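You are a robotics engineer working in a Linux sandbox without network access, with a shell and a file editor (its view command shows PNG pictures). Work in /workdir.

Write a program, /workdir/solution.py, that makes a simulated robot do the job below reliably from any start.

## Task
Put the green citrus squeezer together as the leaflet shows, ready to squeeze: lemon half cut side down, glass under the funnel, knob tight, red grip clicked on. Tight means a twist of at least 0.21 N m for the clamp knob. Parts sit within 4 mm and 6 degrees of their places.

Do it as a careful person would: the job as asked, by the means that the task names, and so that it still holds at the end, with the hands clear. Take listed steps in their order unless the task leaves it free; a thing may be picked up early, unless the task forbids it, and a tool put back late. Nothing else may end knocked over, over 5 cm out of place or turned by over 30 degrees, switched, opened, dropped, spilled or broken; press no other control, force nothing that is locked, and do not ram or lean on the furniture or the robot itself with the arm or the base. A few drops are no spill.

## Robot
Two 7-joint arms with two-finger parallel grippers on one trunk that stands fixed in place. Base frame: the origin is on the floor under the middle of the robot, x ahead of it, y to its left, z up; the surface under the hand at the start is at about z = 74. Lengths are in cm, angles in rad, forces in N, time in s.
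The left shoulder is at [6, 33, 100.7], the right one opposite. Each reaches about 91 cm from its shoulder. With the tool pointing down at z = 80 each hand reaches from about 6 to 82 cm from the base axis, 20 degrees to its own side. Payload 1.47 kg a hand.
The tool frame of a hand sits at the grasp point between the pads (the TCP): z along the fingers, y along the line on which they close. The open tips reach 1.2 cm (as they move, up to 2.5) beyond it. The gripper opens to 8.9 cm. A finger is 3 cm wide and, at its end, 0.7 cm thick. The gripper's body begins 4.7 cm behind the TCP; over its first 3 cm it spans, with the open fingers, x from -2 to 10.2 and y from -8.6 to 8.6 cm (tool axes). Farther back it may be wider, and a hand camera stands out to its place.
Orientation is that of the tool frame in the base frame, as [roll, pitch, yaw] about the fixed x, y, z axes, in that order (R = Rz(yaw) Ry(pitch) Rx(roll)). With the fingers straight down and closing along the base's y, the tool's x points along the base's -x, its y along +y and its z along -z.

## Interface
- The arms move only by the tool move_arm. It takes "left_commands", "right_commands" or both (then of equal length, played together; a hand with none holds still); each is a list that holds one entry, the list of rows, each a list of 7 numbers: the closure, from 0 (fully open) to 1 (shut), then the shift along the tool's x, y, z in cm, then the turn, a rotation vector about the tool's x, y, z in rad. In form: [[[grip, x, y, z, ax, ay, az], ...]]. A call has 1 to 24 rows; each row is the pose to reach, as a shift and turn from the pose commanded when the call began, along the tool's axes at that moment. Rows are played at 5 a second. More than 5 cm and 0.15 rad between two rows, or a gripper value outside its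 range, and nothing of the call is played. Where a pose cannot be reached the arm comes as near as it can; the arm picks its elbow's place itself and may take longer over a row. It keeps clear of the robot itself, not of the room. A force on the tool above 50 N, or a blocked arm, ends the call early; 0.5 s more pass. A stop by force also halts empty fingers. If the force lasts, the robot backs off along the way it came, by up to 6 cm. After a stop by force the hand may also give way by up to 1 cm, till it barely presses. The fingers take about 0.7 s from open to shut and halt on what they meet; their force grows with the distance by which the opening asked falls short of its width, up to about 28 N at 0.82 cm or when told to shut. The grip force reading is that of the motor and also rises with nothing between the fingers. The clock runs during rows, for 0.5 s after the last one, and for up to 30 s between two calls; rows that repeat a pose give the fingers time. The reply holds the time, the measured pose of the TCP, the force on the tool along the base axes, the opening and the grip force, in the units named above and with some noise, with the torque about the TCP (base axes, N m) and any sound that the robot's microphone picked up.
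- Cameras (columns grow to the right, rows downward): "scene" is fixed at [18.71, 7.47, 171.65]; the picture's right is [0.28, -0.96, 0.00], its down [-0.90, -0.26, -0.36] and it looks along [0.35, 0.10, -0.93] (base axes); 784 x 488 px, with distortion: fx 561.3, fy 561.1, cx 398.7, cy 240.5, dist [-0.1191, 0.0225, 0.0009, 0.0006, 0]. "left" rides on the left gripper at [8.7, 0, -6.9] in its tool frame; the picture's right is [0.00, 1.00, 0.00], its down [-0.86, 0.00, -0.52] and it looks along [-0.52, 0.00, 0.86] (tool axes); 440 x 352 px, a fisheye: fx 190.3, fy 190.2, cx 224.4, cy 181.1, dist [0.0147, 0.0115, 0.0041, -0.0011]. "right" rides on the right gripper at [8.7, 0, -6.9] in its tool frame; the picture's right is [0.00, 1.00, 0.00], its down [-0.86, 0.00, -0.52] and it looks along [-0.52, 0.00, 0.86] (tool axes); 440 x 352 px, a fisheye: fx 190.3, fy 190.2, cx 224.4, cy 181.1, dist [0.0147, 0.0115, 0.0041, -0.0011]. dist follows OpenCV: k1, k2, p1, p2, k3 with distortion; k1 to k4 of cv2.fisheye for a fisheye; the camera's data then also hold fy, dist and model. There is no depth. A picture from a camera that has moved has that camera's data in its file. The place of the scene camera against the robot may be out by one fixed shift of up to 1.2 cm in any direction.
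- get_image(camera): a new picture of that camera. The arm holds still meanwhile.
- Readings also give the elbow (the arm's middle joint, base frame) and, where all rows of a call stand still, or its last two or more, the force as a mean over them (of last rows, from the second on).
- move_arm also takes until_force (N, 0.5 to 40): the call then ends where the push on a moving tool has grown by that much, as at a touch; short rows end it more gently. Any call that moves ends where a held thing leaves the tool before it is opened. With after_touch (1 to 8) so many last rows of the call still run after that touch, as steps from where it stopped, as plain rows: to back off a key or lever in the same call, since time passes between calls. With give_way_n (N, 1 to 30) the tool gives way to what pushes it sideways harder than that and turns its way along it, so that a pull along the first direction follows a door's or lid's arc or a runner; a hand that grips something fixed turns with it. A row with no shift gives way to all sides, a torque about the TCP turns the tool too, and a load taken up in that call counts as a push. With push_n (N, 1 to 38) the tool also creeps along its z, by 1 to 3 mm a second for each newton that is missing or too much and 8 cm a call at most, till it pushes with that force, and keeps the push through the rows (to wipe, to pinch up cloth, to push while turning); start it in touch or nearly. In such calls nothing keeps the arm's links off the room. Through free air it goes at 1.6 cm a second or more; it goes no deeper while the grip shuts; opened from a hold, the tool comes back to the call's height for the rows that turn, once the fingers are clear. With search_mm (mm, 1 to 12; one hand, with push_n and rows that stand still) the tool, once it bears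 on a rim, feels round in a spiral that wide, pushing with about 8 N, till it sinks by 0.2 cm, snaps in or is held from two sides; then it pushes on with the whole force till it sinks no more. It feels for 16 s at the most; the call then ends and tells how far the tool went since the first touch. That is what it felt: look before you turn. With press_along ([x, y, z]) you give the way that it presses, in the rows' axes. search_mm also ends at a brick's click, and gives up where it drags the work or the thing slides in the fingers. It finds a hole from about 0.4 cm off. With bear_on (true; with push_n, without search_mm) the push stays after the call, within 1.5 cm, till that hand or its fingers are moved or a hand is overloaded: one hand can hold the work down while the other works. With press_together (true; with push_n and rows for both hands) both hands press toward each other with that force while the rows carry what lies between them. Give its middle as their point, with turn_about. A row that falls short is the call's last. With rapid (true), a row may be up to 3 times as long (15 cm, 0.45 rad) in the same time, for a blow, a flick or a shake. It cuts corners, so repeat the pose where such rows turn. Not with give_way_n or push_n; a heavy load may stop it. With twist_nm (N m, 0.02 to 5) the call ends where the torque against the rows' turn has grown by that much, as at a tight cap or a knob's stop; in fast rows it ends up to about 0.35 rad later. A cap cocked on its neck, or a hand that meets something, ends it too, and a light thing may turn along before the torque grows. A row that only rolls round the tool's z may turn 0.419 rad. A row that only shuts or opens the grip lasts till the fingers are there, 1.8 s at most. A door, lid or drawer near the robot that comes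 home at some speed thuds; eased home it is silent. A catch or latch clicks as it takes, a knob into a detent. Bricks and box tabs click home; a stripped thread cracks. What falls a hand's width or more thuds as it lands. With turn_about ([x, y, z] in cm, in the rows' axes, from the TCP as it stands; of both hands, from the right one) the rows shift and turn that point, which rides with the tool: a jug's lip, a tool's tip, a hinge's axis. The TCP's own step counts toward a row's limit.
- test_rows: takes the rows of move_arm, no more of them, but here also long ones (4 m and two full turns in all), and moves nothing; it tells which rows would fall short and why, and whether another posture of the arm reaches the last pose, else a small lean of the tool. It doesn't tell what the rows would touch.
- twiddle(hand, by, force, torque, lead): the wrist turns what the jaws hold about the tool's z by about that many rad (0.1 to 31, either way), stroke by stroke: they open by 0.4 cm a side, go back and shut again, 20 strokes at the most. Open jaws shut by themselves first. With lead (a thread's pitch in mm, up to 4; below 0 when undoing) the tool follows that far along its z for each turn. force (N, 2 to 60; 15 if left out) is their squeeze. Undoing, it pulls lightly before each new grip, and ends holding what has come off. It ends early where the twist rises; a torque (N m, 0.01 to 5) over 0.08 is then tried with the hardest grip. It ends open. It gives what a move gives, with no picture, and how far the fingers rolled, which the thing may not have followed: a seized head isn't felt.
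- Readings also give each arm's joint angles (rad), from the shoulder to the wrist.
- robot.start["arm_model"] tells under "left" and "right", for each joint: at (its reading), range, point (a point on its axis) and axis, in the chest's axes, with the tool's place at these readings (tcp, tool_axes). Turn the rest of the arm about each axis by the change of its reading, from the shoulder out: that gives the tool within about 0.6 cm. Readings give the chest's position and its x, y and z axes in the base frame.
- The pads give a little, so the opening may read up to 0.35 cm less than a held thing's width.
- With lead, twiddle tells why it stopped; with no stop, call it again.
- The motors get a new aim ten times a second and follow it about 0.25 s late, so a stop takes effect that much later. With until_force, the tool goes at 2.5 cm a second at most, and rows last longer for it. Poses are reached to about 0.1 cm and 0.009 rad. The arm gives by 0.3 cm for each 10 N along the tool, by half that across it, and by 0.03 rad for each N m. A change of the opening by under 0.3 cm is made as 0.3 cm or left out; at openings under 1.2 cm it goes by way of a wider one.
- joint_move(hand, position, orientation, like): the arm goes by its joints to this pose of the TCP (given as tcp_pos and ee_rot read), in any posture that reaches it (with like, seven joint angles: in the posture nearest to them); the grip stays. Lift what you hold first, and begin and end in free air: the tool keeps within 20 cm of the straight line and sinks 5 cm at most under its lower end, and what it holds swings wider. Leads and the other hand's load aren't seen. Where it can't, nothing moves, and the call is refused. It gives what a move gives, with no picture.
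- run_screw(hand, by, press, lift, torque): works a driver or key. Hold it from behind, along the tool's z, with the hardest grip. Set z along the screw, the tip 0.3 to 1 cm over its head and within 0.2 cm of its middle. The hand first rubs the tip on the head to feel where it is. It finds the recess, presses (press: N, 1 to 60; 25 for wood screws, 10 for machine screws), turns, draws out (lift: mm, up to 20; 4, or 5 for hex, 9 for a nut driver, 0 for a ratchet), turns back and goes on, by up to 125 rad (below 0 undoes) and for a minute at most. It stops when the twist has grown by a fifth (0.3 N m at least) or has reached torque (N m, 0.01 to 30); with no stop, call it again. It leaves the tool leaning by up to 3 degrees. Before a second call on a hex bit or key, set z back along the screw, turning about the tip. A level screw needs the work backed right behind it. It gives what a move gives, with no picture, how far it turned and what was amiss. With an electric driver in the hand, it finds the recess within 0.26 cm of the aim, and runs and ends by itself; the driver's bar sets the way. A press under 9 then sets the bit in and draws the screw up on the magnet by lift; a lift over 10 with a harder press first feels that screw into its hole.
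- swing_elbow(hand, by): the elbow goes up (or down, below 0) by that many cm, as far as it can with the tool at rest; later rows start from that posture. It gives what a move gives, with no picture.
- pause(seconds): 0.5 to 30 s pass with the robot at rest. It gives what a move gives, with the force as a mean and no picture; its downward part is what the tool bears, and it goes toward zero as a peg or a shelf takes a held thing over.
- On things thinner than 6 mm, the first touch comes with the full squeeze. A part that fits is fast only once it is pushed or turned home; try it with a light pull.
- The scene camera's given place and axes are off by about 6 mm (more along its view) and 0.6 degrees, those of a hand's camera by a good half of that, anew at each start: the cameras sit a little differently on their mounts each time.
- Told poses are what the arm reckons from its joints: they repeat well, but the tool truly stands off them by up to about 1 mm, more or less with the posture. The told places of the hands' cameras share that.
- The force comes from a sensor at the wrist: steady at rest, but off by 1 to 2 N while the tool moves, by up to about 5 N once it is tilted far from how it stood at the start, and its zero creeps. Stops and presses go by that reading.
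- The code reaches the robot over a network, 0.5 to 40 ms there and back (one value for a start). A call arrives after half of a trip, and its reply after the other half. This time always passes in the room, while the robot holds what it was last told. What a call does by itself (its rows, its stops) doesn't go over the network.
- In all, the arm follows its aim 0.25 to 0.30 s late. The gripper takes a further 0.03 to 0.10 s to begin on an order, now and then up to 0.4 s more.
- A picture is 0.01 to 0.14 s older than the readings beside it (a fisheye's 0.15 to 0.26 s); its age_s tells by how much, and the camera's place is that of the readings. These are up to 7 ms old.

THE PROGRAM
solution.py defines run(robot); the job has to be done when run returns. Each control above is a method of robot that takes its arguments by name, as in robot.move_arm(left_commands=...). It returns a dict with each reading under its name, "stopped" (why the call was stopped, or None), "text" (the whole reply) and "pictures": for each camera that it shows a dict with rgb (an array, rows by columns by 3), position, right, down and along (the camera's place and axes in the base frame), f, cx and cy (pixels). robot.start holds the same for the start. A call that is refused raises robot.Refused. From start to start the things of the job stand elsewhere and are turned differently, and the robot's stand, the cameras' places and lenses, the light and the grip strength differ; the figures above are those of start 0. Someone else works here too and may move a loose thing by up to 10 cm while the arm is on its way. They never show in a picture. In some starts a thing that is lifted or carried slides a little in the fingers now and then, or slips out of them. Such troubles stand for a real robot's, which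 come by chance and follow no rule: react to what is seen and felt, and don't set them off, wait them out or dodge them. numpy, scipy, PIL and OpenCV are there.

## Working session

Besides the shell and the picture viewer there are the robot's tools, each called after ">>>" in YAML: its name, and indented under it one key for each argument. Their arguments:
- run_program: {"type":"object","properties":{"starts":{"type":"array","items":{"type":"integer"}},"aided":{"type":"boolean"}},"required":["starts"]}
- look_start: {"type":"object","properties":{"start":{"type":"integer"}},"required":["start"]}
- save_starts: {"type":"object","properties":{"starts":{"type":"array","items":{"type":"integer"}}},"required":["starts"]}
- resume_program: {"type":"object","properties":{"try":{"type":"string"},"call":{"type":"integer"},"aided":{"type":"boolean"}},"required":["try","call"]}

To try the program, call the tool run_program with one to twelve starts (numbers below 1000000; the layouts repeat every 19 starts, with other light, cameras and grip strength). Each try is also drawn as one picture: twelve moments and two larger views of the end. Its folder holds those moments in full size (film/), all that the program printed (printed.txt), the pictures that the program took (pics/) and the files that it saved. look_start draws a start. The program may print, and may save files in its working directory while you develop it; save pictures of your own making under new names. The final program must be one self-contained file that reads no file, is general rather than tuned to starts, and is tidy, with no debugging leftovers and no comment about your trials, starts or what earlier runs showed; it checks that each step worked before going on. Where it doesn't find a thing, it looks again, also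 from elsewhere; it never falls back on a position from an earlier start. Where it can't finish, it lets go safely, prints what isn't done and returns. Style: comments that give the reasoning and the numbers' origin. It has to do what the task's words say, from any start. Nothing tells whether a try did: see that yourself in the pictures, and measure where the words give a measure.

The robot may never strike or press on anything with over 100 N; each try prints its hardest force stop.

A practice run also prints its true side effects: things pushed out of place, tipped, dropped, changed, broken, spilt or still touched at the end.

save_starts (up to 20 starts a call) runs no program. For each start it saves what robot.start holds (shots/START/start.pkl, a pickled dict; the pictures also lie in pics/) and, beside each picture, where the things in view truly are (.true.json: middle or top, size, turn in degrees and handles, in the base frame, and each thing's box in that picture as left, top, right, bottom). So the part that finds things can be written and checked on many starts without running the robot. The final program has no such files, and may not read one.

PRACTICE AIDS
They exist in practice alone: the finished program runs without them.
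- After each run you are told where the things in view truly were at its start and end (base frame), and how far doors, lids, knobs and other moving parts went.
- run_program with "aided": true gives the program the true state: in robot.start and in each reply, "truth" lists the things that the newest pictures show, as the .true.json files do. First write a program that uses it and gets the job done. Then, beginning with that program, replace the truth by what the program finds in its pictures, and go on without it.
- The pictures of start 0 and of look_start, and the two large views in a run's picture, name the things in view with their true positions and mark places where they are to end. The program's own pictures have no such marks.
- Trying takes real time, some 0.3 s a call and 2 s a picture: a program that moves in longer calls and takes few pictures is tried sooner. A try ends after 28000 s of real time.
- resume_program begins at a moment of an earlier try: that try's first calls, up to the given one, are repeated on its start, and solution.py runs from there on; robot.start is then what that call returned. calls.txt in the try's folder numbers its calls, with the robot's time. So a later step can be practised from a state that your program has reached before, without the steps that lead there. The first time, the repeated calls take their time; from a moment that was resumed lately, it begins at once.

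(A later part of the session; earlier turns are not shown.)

>>> resume_program:
  try: "026_start42"
  call: 190
  aided: true

```text
start 42: the program ran to its end; ended at 477 s after 38 calls; force stops 0; side effects: none; picture: runs/027_start42/film.png
truly, at the start (base frame, cm): squeezer stand middle [58.2, 10.0, 85.8], turned -90.0 degrees; drip dish middle [47.4, 25.4, 74.7], turned -173.0 degrees; juice glass middle [46.1, 38.1, 76.8], turned -153.0 degrees; spacer sleeve middle [44.7, 8.7, 76.4], turned -152.0 degrees; spacer sleeve middle [59.8, 27.0, 76.4], turned 40.0 degrees; funnel bracket middle [59.6, 39.2, 74.9], turned -142.0 degrees; juice funnel middle [70.7, 25.5, 76.2], turned 16.0 degrees; round strainer middle [63.8, -23.7, 74.8], turned -134.0 degrees; small lemon half middle [70.2, -2.9, 75.7], turned 158.0 degrees; squeezer head middle [73.3, 11.2, 78.1], turned -39.0 degrees; lever rod middle [59.8, -9.7, 74.7], turned 99.0 degrees; clamp knob middle [41.9, -3.6, 75.0], turned -178.0 degrees; lever grip middle [72.0, -11.5, 75.2], turned -61.0 degrees; crank knob middle [46.2, 55.5, 75.6], turned -90.0 degrees; crown nut middle [55.2, 55.5, 74.8], turned -90.0 degrees; thumb nut middle [55.2, 62.0, 74.6], turned -90.0 degrees
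truly, at the end (base frame, cm): squeezer stand middle [58.2, 10.0, 85.8], turned -90.0 degrees; drip dish middle [56.7, 10.1, 76.1], turned 157.0 degrees; juice glass middle [56.6, 10.2, 78.5], turned 177.0 degrees; spacer sleeve middle [62.9, 10.0, 81.2], turned -106.0 degrees; spacer sleeve middle [59.8, 27.0, 76.4], turned 40.0 degrees; funnel bracket middle [58.5, 10.0, 84.4], turned -90.0 degrees; juice funnel middle [56.8, 10.1, 84.2], turned -119.0 degrees; round strainer middle [56.8, 10.1, 86.8], turned -61.0 degrees; small lemon half middle [70.3, -3.0, 75.7], turned 158.0 degrees; squeezer head middle [73.3, 11.2, 78.1], turned -39.0 degrees; lever rod middle [59.8, -9.7, 74.7], turned 99.0 degrees; clamp knob middle [41.9, -3.6, 75.0], turned -178.0 degrees; lever grip middle [72.0, -11.5, 75.2], turned -61.0 degrees; citrus squeezer leaflet middle [91.0, 11.3, 87.3], turned -91.0 degrees; crank knob middle [46.2, 55.5, 75.6], turned -90.0 degrees; mill paddle middle [45.2, 66.0, 78.7], turned -90.0 degrees
0.5 5.2:5.20/0.1 4.8:4.81/0.1 4.5:4.55/1.2 4.2:4.49/7.4
[70.2, -2.9, 79.6] 0 4.49
[70.2, -2.9, 79.6] 0 4.49 6.7
0.9 5.2:5.20/0.1 4.8:4.81/0.1 4.5:4.53/0.1 4.2:4.32/2.2
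[70.3, -2.9, 79.6] 0 4.32
[70.2, -2.9, 79.6] 0 4.32 1.9
1.3 4.8:4.81/0.0 4.5:4.49/0.1 4.2:4.21/0.1 3.9:4.07/4.8
[70.2, -2.9, 79.7] 0 4.07
[70.2, -2.9, 79.6] 0 4.07 5.0
```

```bash
cd /workdir && wc -l src/*.py dev/*.py && cat src/10_geom.py src/20_shape.py
```

```text
    77 src/10_geom.py
   174 src/20_shape.py
   202 src/30_parts.py
   273 src/40_vision.py
   314 src/45_top.py
   210 src/50_arm.py
   134 src/55_grasps.py
    81 src/60_body.py
   129 src/80_mover.py
   229 src/85_watcher.py
   375 src/90_job.py
    55 dev/aid.py
    75 dev/drv.py
    16 dev/e1.py
    23 dev/e2.py
    15 dev/e3.py
    19 dev/e4.py
     8 dev/ed.py
    22 dev/g1.py
    19 dev/g2.py
    18 dev/g3.py
     7 dev/g4.py
    21 dev/g5.py
    16 dev/h1.py
    25 dev/h2.py
     9 dev/h3.py
    57 dev/kin.py
  2198 dev/lib.py
    41 dev/lib0.py
    43 dev/lib1.py
    75 dev/m1.py
    33 dev/m2.py
    12 dev/m3.py
    52 dev/m4.py
    13 dev/m5.py
    17 dev/m6.py
    12 dev/mv.py
   130 dev/proto.py
    25 dev/rec.py
    12 dev/s1.py
     6 dev/s2.py
   136 dev/shape_dev.py
    29 dev/t1.py
    32 dev/t2.py
     7 dev/t3.py
    10 dev/t4.py
     7 dev/t5.py
     5 dev/t6.py
    14 dev/t7.py
     8 dev/t8.py
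     6 dev/u1.py
    13 dev/u10.py
     4 dev/u2.py
     4 dev/u3.py
    29 dev/u4.py
    19 dev/u5.py
    13 dev/u6.py
     9 dev/u7.py
    14 dev/u8.py
    21 dev/u9.py
    15 dev/v1.py
    27 dev/vt.py
    13 dev/w1.py
    21 dev/w2.py
    35 dev/w3.py
    22 dev/w4.py
    48 dev/w5.py
    14 dev/w6.py
    25 dev/w7.py
    12 dev/x1.py
     9 dev/x2.py
    12 dev/x3.py
  5905 total
from functools import cached_property, lru_cache
from itertools import islice, product

import cv2
import numpy as np
from scipy import ndimage
from scipy.optimize import linear_sum_assignment
from scipy.spatial import cKDTree
from scipy.spatial.transform import Rotation

TABLE = 74.0  # height of the work top, from the task's description
HANDS = ("left", "right")
EX, EY, EZ = np.eye(3)


# ---------------------------------------------------------------- geometry
# A pose is a 4 x 4 matrix; lengths are in cm and angles in rad throughout.

def unit(v):
    v = np.asarray(v, float)
    return v / (np.linalg.norm(v, axis=-1, keepdims=True) + 1e-12)


def pose(at=(0, 0, 0), turn=(0, 0, 0)):
    """Pose from a place and a rotation vector or matrix."""
    T = np.eye(4)
    turn = np.array(turn, float)
    T[:3, :3] = turn if turn.ndim == 2 else cv2.Rodrigues(turn)[0]
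    T[:3, 3] = at
    return T


def yawed(angle, at=(0, 0, 0)):
    return pose(at, EZ * angle)


def inv(T):
    return pose(-T[:3, :3].T @ T[:3, 3], T[:3, :3].T)


def apply(T, points):
    return np.asarray(points, float) @ T[:3, :3].T + T[:3, 3]


def shifted(T, by):
    """The pose moved along the axes of the frame that it is given in."""
    return pose(T[:3, 3] + by, T[:3, :3])


def rotvec(R):
    return Rotation.from_matrix(R).as_rotvec()


def yaw_of(T):
    return np.arctan2(T[1, 0], T[0, 0])


def heading(angle):
    return np.array([np.cos(angle), np.sin(angle), 0.0])


def wrap(angle, period=2 * np.pi):
    return (angle + period / 2) % period - period / 2


def angle_between(a, b):
    return np.arccos(np.clip(unit(a) @ unit(b), -1, 1))


def swing(a, b):
    """Rotation vector of the shortest turn that takes direction a to b."""
    return unit(np.cross(a, b)) * angle_between(a, b)


def turned_about(T, point, turn):
    return pose(point, turn) @ pose(-np.asarray(point, float)) @ T


# ---------------------------------------------------------------- shapes
# A shape is a set of outlines that show as edges in a picture, convex solids
# that tell which of them are hidden from a given eye, and points on its skin
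# that the arm has to keep clear of.

EDGE_STEP = 0.22  # about four pixels in a close-up
SKIN_STEP = 0.45  # finer than a fingertip is thick


def frustum_planes(r0, z0, r1, z1, sides=24):
    a = np.arange(sides) * 2 * np.pi / sides
    slope = (r1 - r0) / (z1 - z0)
    side = np.c_[np.cos(a), np.sin(a), np.full(sides, -slope), np.full(sides, r0 - slope * z0)]
    return side / np.hypot(1, slope)


def prism_planes(outline):
    p = np.asarray(outline, float)
    d = unit(np.roll(p, -1, 0) - p)
    n = np.c_[d[:, 1], -d[:, 0]]
    return np.c_[n, np.zeros(len(p)), (n * p).sum(1)]


def capped(planes, z0, z1):
    return np.vstack([planes, [0, 0, -1, -z0], [0, 0, 1, z1]])


def rectangle(x0, x1, y0, y1):
    return [(x0, y0), (x1, y0), (x1, y1), (x0, y1)]


def square(half):
    return rectangle(-half, half, -half, half)


def polygon(radius, corners, phase=0.0):
    return [tuple(radius * heading(phase + k * 2 * np.pi / corners)[:2]) for k in range(corners)]


def ray_span(planes, points, rays, shrink):
    """Where each ray (0 at its point, 1 at the eye) enters and leaves a convex solid."""
    room = planes[:, 3] - shrink - points @ planes[:, :3].T
    rate = rays @ planes[:, :3].T
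    rate = np.where(np.abs(rate) < 1e-9, 1e-9, rate)
    t = room / rate
    return np.where(rate < 0, t, -9).max(1), np.where(rate > 0, t, 9).min(1)


class Shape:
    def __init__(self, step=EDGE_STEP, skin_step=SKIN_STEP):
        self.step, self.skin_step = step, skin_step
        self.points, self.tangents, self.weights = np.zeros((0, 3)), np.zeros((0, 3)), np.zeros(0)
        self.smooth, self.solids, self.skin = [], [], np.zeros((0, 3))
        self.frame = np.eye(4)

    def at(self, frame):
        """What is added from here on is given in this frame."""
        self.frame = frame
        return self

    def _edge(self, points, tangents, weight):
        self.points = np.vstack([self.points, apply(self.frame, points)])
        self.tangents = np.vstack([self.tangents, unit(tangents) @ self.frame[:3, :3].T])
        self.weights = np.r_[self.weights, np.full(len(points), weight)]
        return self

    def circle(self, r, z, weight=1.0):
        n = max(12, int(2 * np.pi * r / self.step))
        c, s = np.cos(np.arange(n) * 2 * np.pi / n), np.sin(np.arange(n) * 2 * np.pi / n)
        return self._edge(np.c_[r * c, r * s, np.full(n, z)], np.c_[-s, c, np.zeros(n)], weight)

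    def line(self, a, b, weight=1.0, trim=0.0):
        a, b = np.array(a, float), np.array(b, float)
        a, b = a + trim * unit(b - a), b - trim * unit(b - a)
        n = max(1, int(np.linalg.norm(b - a) / self.step))
        return self._edge(a + (b - a) * (np.arange(n)[:, None] + 0.5) / n, np.tile(b - a, (n, 1)), weight)

    def loop(self, outline, z, weight=1.0, trim=0.0):
        for a, b in zip(outline, list(outline[1:]) + [outline[0]]):
            self.line((*a, z), (*b, z), weight, trim)
        return self

    def solid(self, planes, bore=None):
        def placed(p):
            n = p[:, :3] @ self.frame[:3, :3].T
            return np.c_[n, p[:, 3] + n @ self.frame[:3, 3]]
        self.solids.append((placed(planes), None if bore is None else placed(bore)))
        return self

    def _spaced(self, a, b):
        return np.linspace(a, b, 2 + int(np.linalg.norm(np.subtract(b, a)) / self.skin_step))

    def lathe(self, profile, bore=None, weight=1.0, opaque=True):
        """A convex body of revolution from (radius, z) pairs, rising; it shows its silhouette."""
        rows, planes, rings = [], [], [(profile[-1][0] / 2, profile[-1][1])] if bore is None else []
        for (r0, z0), (r1, z1) in zip(profile, profile[1:]):
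            length = np.hypot(r1 - r0, z1 - z0)
            n = max(1, int(length / self.step))
            for f in (np.arange(n) + 0.5) / n:
                rows.append((r0 + f * (r1 - r0), z0 + f * (z1 - z0), (z1 - z0) / length, (r0 - r1) / length))
            planes.append(frustum_planes(r0, z0, r1, z1, 24 if max(r0, r1) > 1.3 else 12))
            rings.extend(self._spaced((r0, z0), (r1, z1)))
        for r, z in rings:
            a = self._spaced(0, 2 * np.pi * r)[1:] / r
            self.skin = np.vstack([self.skin, apply(self.frame, np.c_[r * np.cos(a), r * np.sin(a), 0 * a + z])])
        if weight:
            self.smooth.append((self.frame, np.array(rows), weight))
        return self.solid(capped(np.vstack(planes), profile[0][1], profile[-1][1]), bore) if opaque else self

    def block(self, outline, z0, z1, bore=None, weight=1.0, trim=0.3, inset=0.0):
        """A prism; its upright edges are drawn in by inset where they are rounded."""
        corners = np.array(outline, float)
        if weight:
            self.loop(outline, z1, weight, trim).loop(outline, z0, weight / 2, trim)
            for p in corners - inset * np.sign(corners - corners.mean(0)):
                self.line((*p, z0), (*p, z1), weight / 2, trim)
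        sides = prism_planes(outline)
        wall = np.vstack([self._spaced(a, b)[1:] for a, b in zip(corners, np.roll(corners, -1, 0))])
        (x0, y0), (x1, y1) = corners.min(0), corners.max(0)
        top = np.array([(x, y, z1) for x in self._spaced(x0, x1) for y in self._spaced(y0, y1)])
        skin = [top[(top @ sides[:, :3].T < sides[:, 3]).all(1)]]
        skin += [np.c_[wall, np.full(len(wall), z)] for z in self._spaced(z0, z1)]
        self.skin = np.vstack([self.skin, apply(self.frame, np.vstack(skin))])
        return self.solid(capped(sides, z0, z1), bore)

    @cached_property
    def ball(self):
        """Middle and radius of a ball that holds the shape."""
        points = np.vstack([self.skin, self.points])
        middle = (points.min(0) + points.max(0)) / 2
        return middle, np.linalg.norm(points - middle, axis=1).max()

    @cached_property
    def beads(self):
        """A few skin points, about 1.2 cm apart, that stand for the shape while it is carried."""
        return self.skin[np.unique(np.round(self.skin / 1.2), axis=0, return_index=True)[1]]

    def hides(self, points, eye, shrink=0.04):
        """Which points the solids hide; a shrink below 0 makes the solids fatter."""
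        middle, radius = self.ball
        rays = eye - points
        t = np.clip(((middle - points) * rays).sum(1) / (rays * rays).sum(1), 0, 1)
        near = np.flatnonzero(np.linalg.norm(points + t[:, None] * rays - middle, axis=1) < radius + 0.5)
        hidden = np.zeros(len(points), bool)
        for planes, bore in self.solids if len(near) else ():
            t0, t1 = ray_span(planes, points[near], rays[near], shrink)
            t0, t1 = np.maximum(t0, 0), np.minimum(t1, 1)
            hit = t0 < t1
            if bore is not None:
                b0, b1 = ray_span(bore, points[near], rays[near], -shrink)
                hit &= ~((b0 <= t0) & (b1 >= t1))
            hidden[near[hit]] = True
        return hidden

    def outline(self, eye):
        """Points, tangents and weights of the edges that an eye (in the shape's frame) sees."""
        P, T, W = [self.points], [self.tangents], [self.weights]
        for frame, rows, weight in self.smooth:
            e = apply(inv(frame), eye)
            r, z, nr, nz = rows.T
            cos = (r * nr + (z - e[2]) * nz) / (np.hypot(e[0], e[1]) * nr + 1e-9)
            ok = np.abs(cos) < 0.995
            for side in (-1, 1):
                a = np.arctan2(e[1], e[0]) + side * np.arccos(np.clip(cos, -1, 1))
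                p = np.c_[r * np.cos(a), r * np.sin(a), z]
                t = unit(np.cross(np.c_[nr * np.cos(a), nr * np.sin(a), nz], p - e))
                P.append(apply(frame, p))
                T.append(t @ frame[:3, :3].T)
                W.append(weight * ok)
        P, T, W = np.vstack(P), np.vstack(T), np.concatenate(W)
        keep = (W > 0) & ~self.hides(P, eye)
        return P[keep], T[keep], W[keep]
```

```bash
cd /workdir && cat src/30_parts.py
```

```text
# ---------------------------------------------------------------- the kit
# Sizes were measured on the parts with the hand cameras. Each part's frame has
# its origin at the bottom of its mating axis and z the way it points when
# fitted. The stand's frame is at the foot of the column, x toward the dish.

CUP_AXIS = 6.25  # from the column to the axis that dish, glass, funnel and lemon share
SHOULDER = 22.2  # where the square column ends and the threaded stud begins
STUD_TOP = 23.8
SOCKET = pose((3.86, 3.0, 7.31), EY * np.radians(-20))  # mouth of the lever socket, in the head's frame
ROD_STUB, ROD_COLLAR, ROD_LENGTH = 3.15, 4.95, 11.8  # ends of the short stub, the hex collar and the shaft
GRIP_LENGTH = 5.8
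ROD_DEPTH = 2.1  # how far the rod goes into its socket
GRIP_DEPTH = 2.55  # how far the red grip goes over the rod


def base_shape():
    side = [(-2.9, 3.82), (-2.23, 4.99), (-1.21, 5.6), (8.91, 6.32), (10.52, 5.74), (11.64, 4.73), (12.37, 3.28)]
    plate = [(x, -y) for x, y in side] + side[::-1]
    s = Shape(0.3).block(plate, 0.3, 1.33, weight=0).loop(plate, 1.33).loop(plate, 0.3)
    return s.circle(2.07, 1.41, 0.5).circle(1.46, 4.72, 0.5).lathe([(2.05, 1.35), (1.42, 4.75)])


def stand_shape():
    s = base_shape()
    s.block(square(0.74), 4.7, SHOULDER - 0.2, weight=0).loop(square(0.76), SHOULDER - 0.18, trim=0.1)
    for corner in square(0.72):
        s.line((*corner, 5.5), (*corner, SHOULDER - 0.3))
    s.lathe([(0.38, SHOULDER), (0.38, STUD_TOP - 0.06)]).circle(0.37, STUD_TOP - 0.06)
    return s.at(pose((CUP_AXIS, 0, 0))).circle(3.14, 1.41, 0.5)


def dish_shape():
    s = Shape().circle(2.96, 1.3).circle(2.66, 0.28).circle(2.7, 0, 0.3)
    return s.lathe([(2.7, 0), (2.96, 1.3)], capped(frustum_planes(2.64, 0.25, 2.9, 1.3), 0.25, 2), 0.5)


def glass_shape():
    """Its rim's two edges and its thick foot show; its sides hardly do."""
    s = Shape().circle(2.64, 5.65, 0.5).circle(2.31, 5.65, 0.5).circle(1.85, 1.04).circle(2.13, 0.1)
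    return s.lathe([(2.1, 0), (2.15, 0.5)], weight=0).lathe([(2.15, 0.5), (2.64, 5.62)], weight=0.15, opaque=False)


def sleeve_shape():
    s = Shape().circle(1.43, 4.74).circle(1.4, 0.05).circle(1.13, 4.85, 0.3)
    return s.lathe([(1.4, 0), (1.42, 4.76)])


def bracket_shape():
    s = Shape().block(square(1.35), 0, 1.8, prism_planes(square(0.88)), inset=0.06).loop(square(0.88), 1.8, 1.5, 0.15)
    s.block(rectangle(1.35, 2.5, -1, 1), 0, 1.8, weight=0)
    s.at(pose((CUP_AXIS, 0, 0))).circle(3.86, 1.82).circle(3.86, 0, 0.5).circle(3.32, 1.75).circle(3.29, 0, 0.5)
    return s.lathe([(3.86, 0), (3.86, 1.82)], frustum_planes(3.29, 0, 3.34, 1.82))


def funnel_shape():
    s = Shape().circle(3.49, 4.36).circle(2.9, 2.49).circle(1.1, 0.89)
    s.lathe([(1.25, 0), (1.25, 0.8)], frustum_planes(1.2, 0, 1.2, 1), 0)
    s.lathe([(1.25, 0.8), (3.02, 2.2)], frustum_planes(1.1, 0.85, 2.92, 2.35), 0)
    return s.lathe([(3.02, 2.2), (3.5, 4.38)], frustum_planes(2.95, 2.2, 3.2, 4.38), 0.3)


def strainer_shape():
    s = Shape().circle(3.06, 1.58).circle(2.9, 1.68).circle(2.9, 0.27).circle(3.07, 0.04, 0.3)
    return s.lathe([(3.04, 0), (3.08, 1.6)], capped(frustum_planes(2.92, 0.26, 2.9, 1.68), 0.26, 2), 0.5)


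def lemon_shape():
    dome = [(2.46 * np.cos(a) ** 0.91, 2.98 * np.sin(a) ** 0.71) for a in np.linspace(0, 1.5, 24)]
    return Shape(0.1).circle(2.44, 0).lathe(dome)


def head_shape():
    s = Shape().block(square(1.35), 0, 6.0, prism_planes(square(0.87)), inset=0.06).loop(square(0.87), 6.0, 2, 0.15)
    s.block(rectangle(1.35, 3.74, -0.62, 0.62), 2.7, 5.68)
    s.block(rectangle(3.74, 7.6, -1.24, 1.24), 2.4, 5.9, inset=0.08)
    s.at(pose((6.2, 0, 0))).circle(0.595, 8.1).lathe([(0.595, 5.9), (0.595, 8.1)])
    s.circle(2.98, 0).lathe([(2.98, 0), (2.7, 0.8), (2.0, 1.6), (1.0, 2.1)], weight=0)
    s.at(pose((5.01, 0, 4.08), EX * -np.pi / 2)).circle(1.17, 4.06).lathe([(1.17, 1.3), (1.17, 4.06)])
    s.at(SOCKET).circle(0.9, 0).circle(0.52, -0.08, 2)
    return s.lathe([(0.9, -2.2), (0.9, 0)], frustum_planes(0.55, -2, 0.55, 0))


def knob_shape():
    return Shape(0.15).block(polygon(1.6, 8, np.pi / 8), 0.06, 1.9, trim=0.1)


def rod_shape():
    s = Shape().circle(0.49, 0, 2).lathe([(0.49, 0), (0.49, ROD_STUB)])
    s.block(polygon(0.86, 6, np.pi / 6), ROD_STUB, ROD_COLLAR, trim=0.05)
    return s.lathe([(0.49, ROD_COLLAR), (0.49, ROD_LENGTH - 0.05)]).circle(0.49, ROD_LENGTH - 0.05, 2)


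def grip_shape():
    s = Shape().circle(1.19, 0.03, 2).circle(1.12, GRIP_LENGTH - 0.03, 2)
    return s.lathe([(1.2, 0), (1.2, GRIP_LENGTH)])


def leaflet_shape():
    """A board on its lower front edge, leaning back along x."""
    s = Shape(0.8, 1.0).at(pose(turn=EY * np.radians(22)))
    corners = [(0, -21, 0), (0, 21, 0), (0, 21, 28.5), (0, -21, 28.5)]
    for a, b in zip(corners, corners[1:] + corners[:1]):
        s.line(a, b)
    s.block(rectangle(0, 0.4, -21, 21), 0, 28.5, weight=0)
    s.skin = s.skin * (1, 1.04, 1.02) - 0.8 * EX  # it is light and less well measured than the parts
    return s


SHAPES = dict(leaflet=leaflet_shape(), stand=stand_shape(), dish=dish_shape(), glass=glass_shape(), sleeve=sleeve_shape(),
              bracket=bracket_shape(), funnel=funnel_shape(), strainer=strainer_shape(), lemon=lemon_shape(),
              head=head_shape(), knob=knob_shape(), rod=rod_shape(), grip=grip_shape())

# The leaflet's steps 2 to 13: each part, what it is lined up with, and its place in that one's frame.
# The heights are the sums of the parts below.
STEPS = [("dish", "stand", pose((CUP_AXIS, 0, 1.4))), ("glass", "stand", pose((CUP_AXIS, 0, 1.65))),
         ("sleeve", "stand", pose((0, 0, 4.8))), ("bracket", "stand", pose((0, 0, 9.6))),
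         ("funnel", "stand", pose((CUP_AXIS, 0, 8.05))), ("strainer", "stand", pose((CUP_AXIS, 0, 11.7))),
         ("lemon", "stand", pose((CUP_AXIS, 0, 12.0))), ("sleeve", "stand", pose((0, 0, 11.4))),
         ("head", "stand", pose((0, 0, 16.2))), ("knob", "stand", pose((0, 0, SHOULDER))),
         ("rod", "head", SOCKET @ pose((0, 0, -ROD_DEPTH))), ("grip", "rod", pose((0, 0, ROD_LENGTH - GRIP_DEPTH)))]

# How a part lies on the table, before its own shift and turn. The rod rests on
# a flat of its collar and on its long end, so its stub points 2 degrees up.
LYING = dict(rod=pose((0, 0, 0.75), EY * np.radians(92)) @ pose((0, 0, -4.0)),
             grip=pose((0, 0, 1.2), EY * np.pi / 2) @ pose((0, 0, -GRIP_LENGTH / 2)))


# What shows against the table: each part's colour, and its silhouette where that isn't its whole shape.
PAINT = dict(stand="green", glass="clear", sleeve="black", knob="black", lemon="yellow", grip="red")
SILHOUETTES = dict(SHAPES, stand=base_shape(), glass=Shape().lathe([(2.1, 0), (2.64, 5.62)]))
ROUND_KINDS = ("dish", "glass", "sleeve", "funnel", "strainer", "lemon")


def resting(kind, x, y, yaw):
    return yawed(yaw, (x, y, TABLE)) @ LYING.get(kind, np.eye(4))


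class Thing:
    """A shape somewhere: its pose is in the base frame, or in the tool frame of the hand that carries it."""

    def __init__(self, kind, at, carrier=None, shape=None):
        self.kind, self.pose, self.carrier = kind, at, carrier
        self.shape = shape or SHAPES[kind]

    @property
    def middle(self):
        return apply(self.pose, self.shape.ball[0])


# ---------------------------------------------------------------- the gripper
# Sizes from the task's description and from a look with the other hand's camera.

FULL_GAP = 8.88
FINGER_HALF_WIDTH = 1.55
CAMERA_MOUNT = pose((8.65, 0, -6.94), unit([[0, 1, 0], [-0.856, 0, -0.517], [-0.517, 0, 0.856]]).T)


def tip_reach(gap):
    """How far the tips stand beyond the TCP: they swing on 5.5 cm links, 1.2 cm when open, 2.5 cm at most."""
    return np.sqrt(5.5 ** 2 - (gap / 2 - 0.9) ** 2) - 3.0


def pointing(azimuth, tilt):
    """Tool axes with the fingers down, leaning by tilt toward the azimuth; at tilt > 0 the camera is on the low side."""
    return (yawed(azimuth) @ pose(turn=np.diag([-1.0, 1, -1])) @ pose(turn=EY * -tilt))[:3, :3]


@lru_cache(None)
def hand_balls(gap):
    """Rows of x, y, z and radius in the tool frame: exact at the fingers, 3 mm too large elsewhere."""
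    g, tip, balls = gap / 2, tip_reach(gap), []
    for s in (-1, 1):
        balls += [(x, s * (g + 0.33), tip - z, 0.33) for x in (-1.25, -0.4, 0.4, 1.25) for z in (0.3, 1.0)]
        balls += [(x, s * (g + 0.7), tip - z, 0.7) for x in (-0.9, 0, 0.9) for z in (2.1, 3.2)]
        balls += [(x, s * (g + 1.0), tip - 4.7, 1.2) for x in (-0.6, 0.6)]
        balls += [(0, s * (3.3 + 0.4 * gap), tip - 6, 1.3), (0, s * (5 + 0.33 * gap), tip - 7.6, 1.3)]
        balls += [(0, s * 2.8, -7.3, 2.8), (0, s * 2.1, -10, 3.5), (0, s * 1.1, -13, 4.1)]
    balls += [(x, y, -6, 1.4) for x in (-1.2, 1.2) for y in (-4, -2, 0, 2, 4)]
    balls += [(0, 0, z, 4.3) for z in (-17, -21, -26)]
    balls += [(-4.4, y, z, 1.85) for y in (-1.6, 0, 1.6) for z in (-9.2, -11.1)]  # the box opposite the camera
    balls += [(9.2, 0, -8.3, 2.4), (6.8, 0, -10.3, 1.1), (5, 0, -11.6, 1.1)]  # the camera and its stalk
    return np.array(balls)


@lru_cache(None)
def hand_shape(gap):
    """The hand as it hides things, and the fingers' outline against the table as its own camera sees it."""
    g, tip, w, s = gap / 2, tip_reach(gap), FINGER_HALF_WIDTH, Shape(0.15, 2.0)
    for k in (-1, 1):
        s.line((w - 0.11, k * (g + 0.25), tip - 0.1), (w - 0.11, k * (g + 0.55), tip - 0.1), 3)
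        s.line((w, k * (g + 0.69), tip - 0.3), (w, k * (g + 0.69), tip - 1.3))
        if gap > 3:
            s.line((1.15, k * g, tip - 0.2), (-1.15, k * g, tip - 0.2))
            s.line((-1.45, k * g, tip - 0.6), (-1.45, k * g, tip - 2.6))
        s.block(rectangle(-w, w, *sorted((k * g, k * (g + 0.66)))), tip - 4, tip, weight=0)
        s.block(rectangle(-1.1, 1.1, *sorted((k * g, k * (g + 1.4)))), tip - 4, tip - 1.4, weight=0)
        s.block(rectangle(-1.6, 1.6, *sorted((k * g, k * (g + 2.0)))), tip - 7, tip - 3.8, weight=0)
        s.block(rectangle(-1.2, 1.2, *sorted((k * 2.0, k * (6 + 0.3 * gap)))), -9, tip - 5, weight=0)
    s.block(rectangle(-2.6, 2.6, -5.2, 5.2), -15, -4.7, weight=0)
    return s
```

```bash
cd /workdir && cat src/40_vision.py
```

```text
# ---------------------------------------------------------------- seeing
# A thing is measured by laying its outline over pictures and moving it until
# the outline sits on the pictures' edges.

class Camera:
    def __init__(self, name):
        self.name = name
        self.fix = np.eye(4)  # where the camera truly sits, seen from its told pose


class Picture:
    def __init__(self, data, camera, tools, gaps, arms):
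        self.camera, self.data, self.gaps, self.arms = camera, data, dict(gaps), arms
        axes = np.array([data["right"], data["down"], data["along"]]).T
        self.told = pose(data["position"], Rotation.from_matrix(axes).as_matrix())
        self.tools = dict(tools)
        if camera.name in HANDS:
            self.tools[camera.name] = self.told @ inv(CAMERA_MOUNT)
        self.rgb, self.loads = np.asarray(data["rgb"]), []
        self.fisheye = data.get("model") == "fisheye"

    @property
    def frame(self):
        return self.told @ self.camera.fix

    @cached_property
    def slopes(self):
        """The smoothed picture and its change per pixel along the columns and the rows."""
        smooth = cv2.GaussianBlur(self.rgb.astype(np.float32), (0, 0), 0.6)
        return smooth, cv2.Scharr(smooth, -1, 1, 0) / 32, cv2.Scharr(smooth, -1, 0, 1) / 32

    def pixels(self, c):
        """Pixels of points given in the camera's own axes."""
        d, k = self.data, self.data["dist"]
        if self.fisheye:
            r = np.hypot(c[..., 0], c[..., 1]) + 1e-9
            t = np.arctan2(r, c[..., 2])
            scale = t * np.polyval([k[3], k[2], k[1], k[0], 1], np.minimum(t * t, 2)) / r
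            x, y = c[..., 0] * scale, c[..., 1] * scale
        else:
            depth = np.maximum(c[..., 2], 1e-3)
            u, v = c[..., 0] / depth, c[..., 1] / depth
            r2 = np.minimum(u * u + v * v, 1.5)
            scale = np.polyval([k[4], k[1], k[0], 1], r2)
            x = u * scale + 2 * k[2] * u * v + k[3] * (r2 + 2 * u * u)
            y = v * scale + k[2] * (r2 + 2 * v * v) + 2 * k[3] * u * v
        return np.stack([d["f"] * x + d["cx"], d.get("fy", d["f"]) * y + d["cy"]], -1)

    def project(self, points):
        return self.pixels(apply(inv(self.frame), points))

    def inside(self, uv, border=3):
        rows, columns = self.rgb.shape[:2]
        ok = (np.abs(uv - (columns / 2, rows / 2)) < (columns / 2 - border, rows / 2 - border)).all(-1)
        if self.fisheye:  # the lens lights a circle only
            ok &= np.linalg.norm(uv - (self.data["cx"], self.data["cy"]), axis=-1) < 1.12 * self.data["f"] - border
        return ok

    def placed(self, thing):
        return thing.pose if thing.carrier is None else self.tools[thing.carrier] @ thing.pose

    def hidden(self, points, things=(), fingers=True):
        """Which points (base frame) lie behind other things or behind the robot."""
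        eye = self.frame[:3, 3]
        covers = [(t.shape, self.placed(t)) for t in things]
        if fingers:
            covers += [(hand_shape(round(self.gaps[h], 1)), self.tools[h]) for h in HANDS]
        out = np.zeros(len(points), bool)
        for shape, at in covers:
            back = inv(at)
            out |= shape.hides(apply(back, points), apply(back, eye), -0.06)
        balls = [self.arms[h] for h in HANDS if h != self.camera.name]
        for middle, radius in ((b[:3], b[3]) for b in np.vstack(balls) if b[3] > 2):
            rays = eye - points
            t = np.clip(((middle - points) * rays).sum(1) / (rays * rays).sum(1), 0, 1)
            out |= np.linalg.norm(points + t[:, None] * rays - middle, axis=1) < radius
        return out

    def sample(self, image, uv):
        uv = uv.astype(np.float32)
        return cv2.remap(image, uv[..., 0], uv[..., 1], cv2.INTER_LINEAR, borderMode=cv2.BORDER_REPLICATE)

    def edges_across(self, uv, normals, reach):
        """Edges met along each normal: offsets in half pixels, their quality (0 to 1) and their exact offsets."""
        steps = np.arange(-np.ceil(reach) - 2, np.ceil(reach) + 2.1, 0.5)
        tangents = np.c_[-normals[:, 1], normals[:, 0]]
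        line = uv[:, None] + steps[:, None] * normals[:, None]
        smooth, dx, dy = (sum(self.sample(image, line + k * tangents[:, None]) for k in (-1.3, 0, 1.3)) / 3
                          for image in self.slopes)
        nx, ny = normals.T[:, :, None, None]
        across, along = np.linalg.norm(dx * nx + dy * ny, axis=2), np.linalg.norm(dy * nx - dx * ny, axis=2)
        before, after = np.roll(across, 1, 1), np.roll(across, -1, 1)
        peak = (across > before) & (across >= after)
        peak[:, [0, -1]] = False
        # An edge counts by its contrast over the grain, by running the right way,
        # and less beside a stronger one, where sharpening draws a false edge.
        quality = across ** 2 / (across ** 2 + (1.5 + 0.015 * smooth.mean(2)) ** 2)
        quality *= (across ** 2 / (across ** 2 + along ** 2 + 1e-6)) ** 2
        quality *= np.sqrt(across / (ndimage.maximum_filter1d(across, 11, axis=1) + 1e-6))
        exact = steps + 0.25 * np.clip((before - after) / (before - 2 * across + after - 1e-6), -2, 2)
        return steps, quality * peak, exact


class Sighting:
    """The visible outline of one thing in one picture, and how it moves with the thing and the camera."""

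    def __init__(self, thing, picture, others):
        self.thing, self.picture = thing, picture
        at = picture.placed(thing)
        points, tangents, weights = thing.shape.outline(apply(inv(at), picture.frame[:3, 3]))
        world = apply(at, points)
        uv = picture.project(world)
        run = (picture.project(world + 0.01 * tangents @ at[:3, :3].T) - uv) / 0.01
        keep = picture.inside(uv) & ~picture.hidden(world, [t for t in others if t is not thing], thing.kind != "hand")
        self.points, self.uv = points[keep], uv[keep]
        self.normals = unit(np.c_[-run[keep, 1], run[keep, 0]])
        # Points that crowd within two pixels of each other share their evidence.
        self.weights = weights[keep] * np.minimum(1, np.linalg.norm(run[keep], axis=1) * thing.shape.step / 2)

    def linearised(self, pivot):
        """Pixels now, and their change along the normals with a small move of the thing (about pivot) and the camera."""
        picture, thing = self.picture, self.thing
        view = inv(picture.frame) @ picture.placed(thing) @ inv(thing.pose) @ pivot
        local = apply(inv(pivot) @ thing.pose, self.points)
        c = apply(view, local)
        uv = picture.pixels(c)
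        rate = np.stack([((picture.pixels(c + 1e-3 * e) - uv) * self.normals).sum(1) / 1e-3 for e in np.eye(3)], 1)
        turned = rate @ view[:3, :3]
        return uv, np.c_[turned, np.cross(local, turned)], -np.c_[rate, np.cross(c, rate)]


class Unknown:
    """A thing whose pose is in doubt by sigma (three shifts, three turns) along the axes of pivot."""

    def __init__(self, thing, sigma, pivot=None):
        self.thing, self.start = thing, thing.pose.copy()
        self.sigma = np.maximum(np.array(sigma, float), 1e-5)
        self.pivot = pose(thing.middle) if pivot is None else pivot
        self.x = np.zeros(6)

    def move(self, by):
        self.x = self.x + by
        self.thing.pose = self.pivot @ pose(self.x[:3], self.x[3:]) @ inv(self.pivot) @ self.start

    @property
    def moved_pivot(self):
        return self.pivot @ pose(self.x[:3])


def sightings(thing, pictures, others):
    found = [Sighting(thing, picture, others) for picture in pictures
             if thing.kind != "hand" or picture.camera.name == thing.carrier]
    return [s for s in found if len(s.points) >= 6]


def support(thing, pictures, others, tolerance=0.8):
    """The share of the visible outline that lies on edges, and how much outline is visible."""
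    hit = total = 0.0
    for s in sightings(thing, pictures, others):
        _, quality, exact = s.picture.edges_across(s.uv, s.normals, 2)
        hit += s.weights @ (quality * np.exp(-0.5 * (exact / tolerance) ** 2)).max(1)
        total += s.weights.sum()
    return hit / (total + 1e-6), total


def hunt(unknown, pictures, others, scale=1.0):
    """Try many poses within the doubt and take the one whose outline meets most edges."""
    sigma, tables = unknown.sigma * scale, []
    for s in sightings(unknown.thing, pictures, others):
        every = slice(None, None, 1 + len(s.points) // 160)
        rate = s.linearised(unknown.moved_pivot)[1][every]
        reach = min(24.0, 2 + 2.2 * np.linalg.norm(rate * sigma, axis=1).max())
        steps, quality, _ = s.picture.edges_across(s.uv[every], s.normals[every], reach)
        tables.append((rate, steps, quality * (s.weights[every] * every.step)[:, None], reach))
    if not tables:
        return
    draws = np.random.default_rng(0).normal(size=(700, 6))
    draws[0] = 0
    seeds = np.zeros((1, 6))
    for spread in (1.1, 0.4, 0.15):
        trials = (seeds[:, None] + draws[:700 // len(seeds)] * sigma * spread).reshape(-1, 6)
        score = np.zeros(len(trials))
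        for rate, steps, quality, reach in tables:
            blur = 2 * max(0.7, reach * spread / 12)  # in half pixels
            kernel = np.exp(-0.5 * (np.arange(-int(3 * blur), int(3 * blur) + 1) / blur) ** 2)
            near = ndimage.grey_dilation(np.log(quality + 1e-6), structure=np.log(kernel)[None], mode="nearest")
            index = np.clip(np.rint((trials @ rate.T - steps[0]) * 2).astype(int), 0, len(steps) - 1)
            score += np.exp(near)[np.arange(len(rate)), index].sum(1)
        score *= 1 - 0.004 * (((trials + unknown.x) / unknown.sigma) ** 2).sum(1)
        seeds = trials[np.argsort(-score)[:7]]
    unknown.move(seeds[0])


def nearest_edges(sighting, uv, width):
    """Offsets to the edges that lie within about width pixels of the outline, and how much each counts."""
    _, quality, exact = sighting.picture.edges_across(uv, sighting.normals, 2 * width)
    liking = quality * np.exp(-0.5 * (exact / width) ** 2)
    return exact[np.arange(len(uv)), liking.argmax(1)], sighting.weights * liking.max(1)


def own_fit(sighting, uv, width):
    """Offsets to where the outline was found in this picture alone; far-off finds count less."""
    offset = ((sighting.uv - uv) * sighting.normals).sum(1)
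    return offset, sighting.weights / (1 + np.mean(offset ** 2) / width ** 2) ** 2


def adjust(unknowns, cameras, seen, match, width):
    """One least-squares step for several things at once and for the cameras' mounts; returns their covariance."""
    # The mounts are off by about 4 mm (more along the view) and 0.35 degrees; the scene camera's twice that.
    doubts = [u.sigma for u in unknowns]
    doubts += [np.array([0.3, 0.3, 0.5, 0.007, 0.007, 0.007]) * (2.5 if c.name == "scene" else 1) for c in cameras]
    state = [u.x for u in unknowns] + [np.r_[c.fix[:3, 3], rotvec(c.fix[:3, :3])] for c in cameras]
    normal = np.diag(np.concatenate(doubts) ** -2.0)
    pull = -normal @ np.concatenate(state)
    for i, s in seen:
        uv, rate, by_camera = s.linearised(unknowns[i].moved_pivot)
        offset, weight = match(s, uv, width)
        columns = np.arange(6 * i, 6 * i + 6)
        if s.picture.camera in cameras:
            j = 6 * (len(unknowns) + cameras.index(s.picture.camera))
            columns, rate = np.r_[columns, j:j + 6], np.c_[rate, by_camera]
        normal[np.ix_(columns, columns)] += rate.T @ (rate * weight[:, None])
        pull[columns] += rate.T @ (weight * offset)
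    step = np.linalg.solve(normal, pull).reshape(-1, 6)
    for u, by in zip(unknowns, step):
        u.move(by)
    for camera, by in zip(cameras, step[len(unknowns):]):
        camera.fix = camera.fix @ pose(by[:3], by[3:])
    return np.linalg.inv(normal)


def polish(unknowns, pictures, others, cameras=(), widths=(1.6, 1.1, 0.8, 0.7)):
    for k, width in enumerate(widths):
        if k % 2 == 0:
            seen = [(i, s) for i, u in enumerate(unknowns) for s in sightings(u.thing, pictures, others)]
        covariance = adjust(unknowns, cameras, seen, nearest_edges, width)
    return covariance


def calibrate(unknowns, pictures, others, cameras, doubt):
    """Find each outline in each picture by itself, then move things and mounts until all the finds agree."""
    seen = []
    for (i, u), picture in product(enumerate(unknowns), pictures):
        kept = u.thing.pose
        free = Unknown(u.thing, (doubt, doubt, doubt, 0.015, 0.015, 0.03))
        if sightings(u.thing, [picture], others) and measure(free, [picture], others) > 0.4:
            seen += [(i, s) for s in sightings(u.thing, [picture], others)]
        u.thing.pose = kept
    for width in (12, 6, 3, 2, 1.2, 0.8):
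        adjust(unknowns, cameras, seen, own_fit, width)
    polish(unknowns, pictures, others, cameras, (1.3, 1.1, 0.9, 0.8, 0.7, 0.7))


def measure(unknown, pictures, others):
    """Find a thing within its doubt; returns the support for the pose that it then has."""
    hunt(unknown, pictures, others)
    hunt(unknown, pictures, others, 0.3)
    polish([unknown], pictures, others)
    return support(unknown.thing, pictures, others)[0]


def on_table(thing, shift, turn):
    """The doubt of a thing that rests on the table: the told heights are good to about 1 mm."""
    spins = thing.kind in ROUND_KINDS and abs(thing.pose[2, 2]) > 0.9
    return Unknown(thing, (shift, shift, 0.04, 0, 0, 0 if spins else turn))



def open_fingers(hand):
    """The open fingers as a landmark: they tie a camera's mount to its tool."""
    fingers = Thing("hand", np.eye(4), hand, hand_shape(round(FULL_GAP, 1)))
    return Unknown(fingers, (0.04, 0.02, 0.04, 0, 0, 0), np.eye(4))
```

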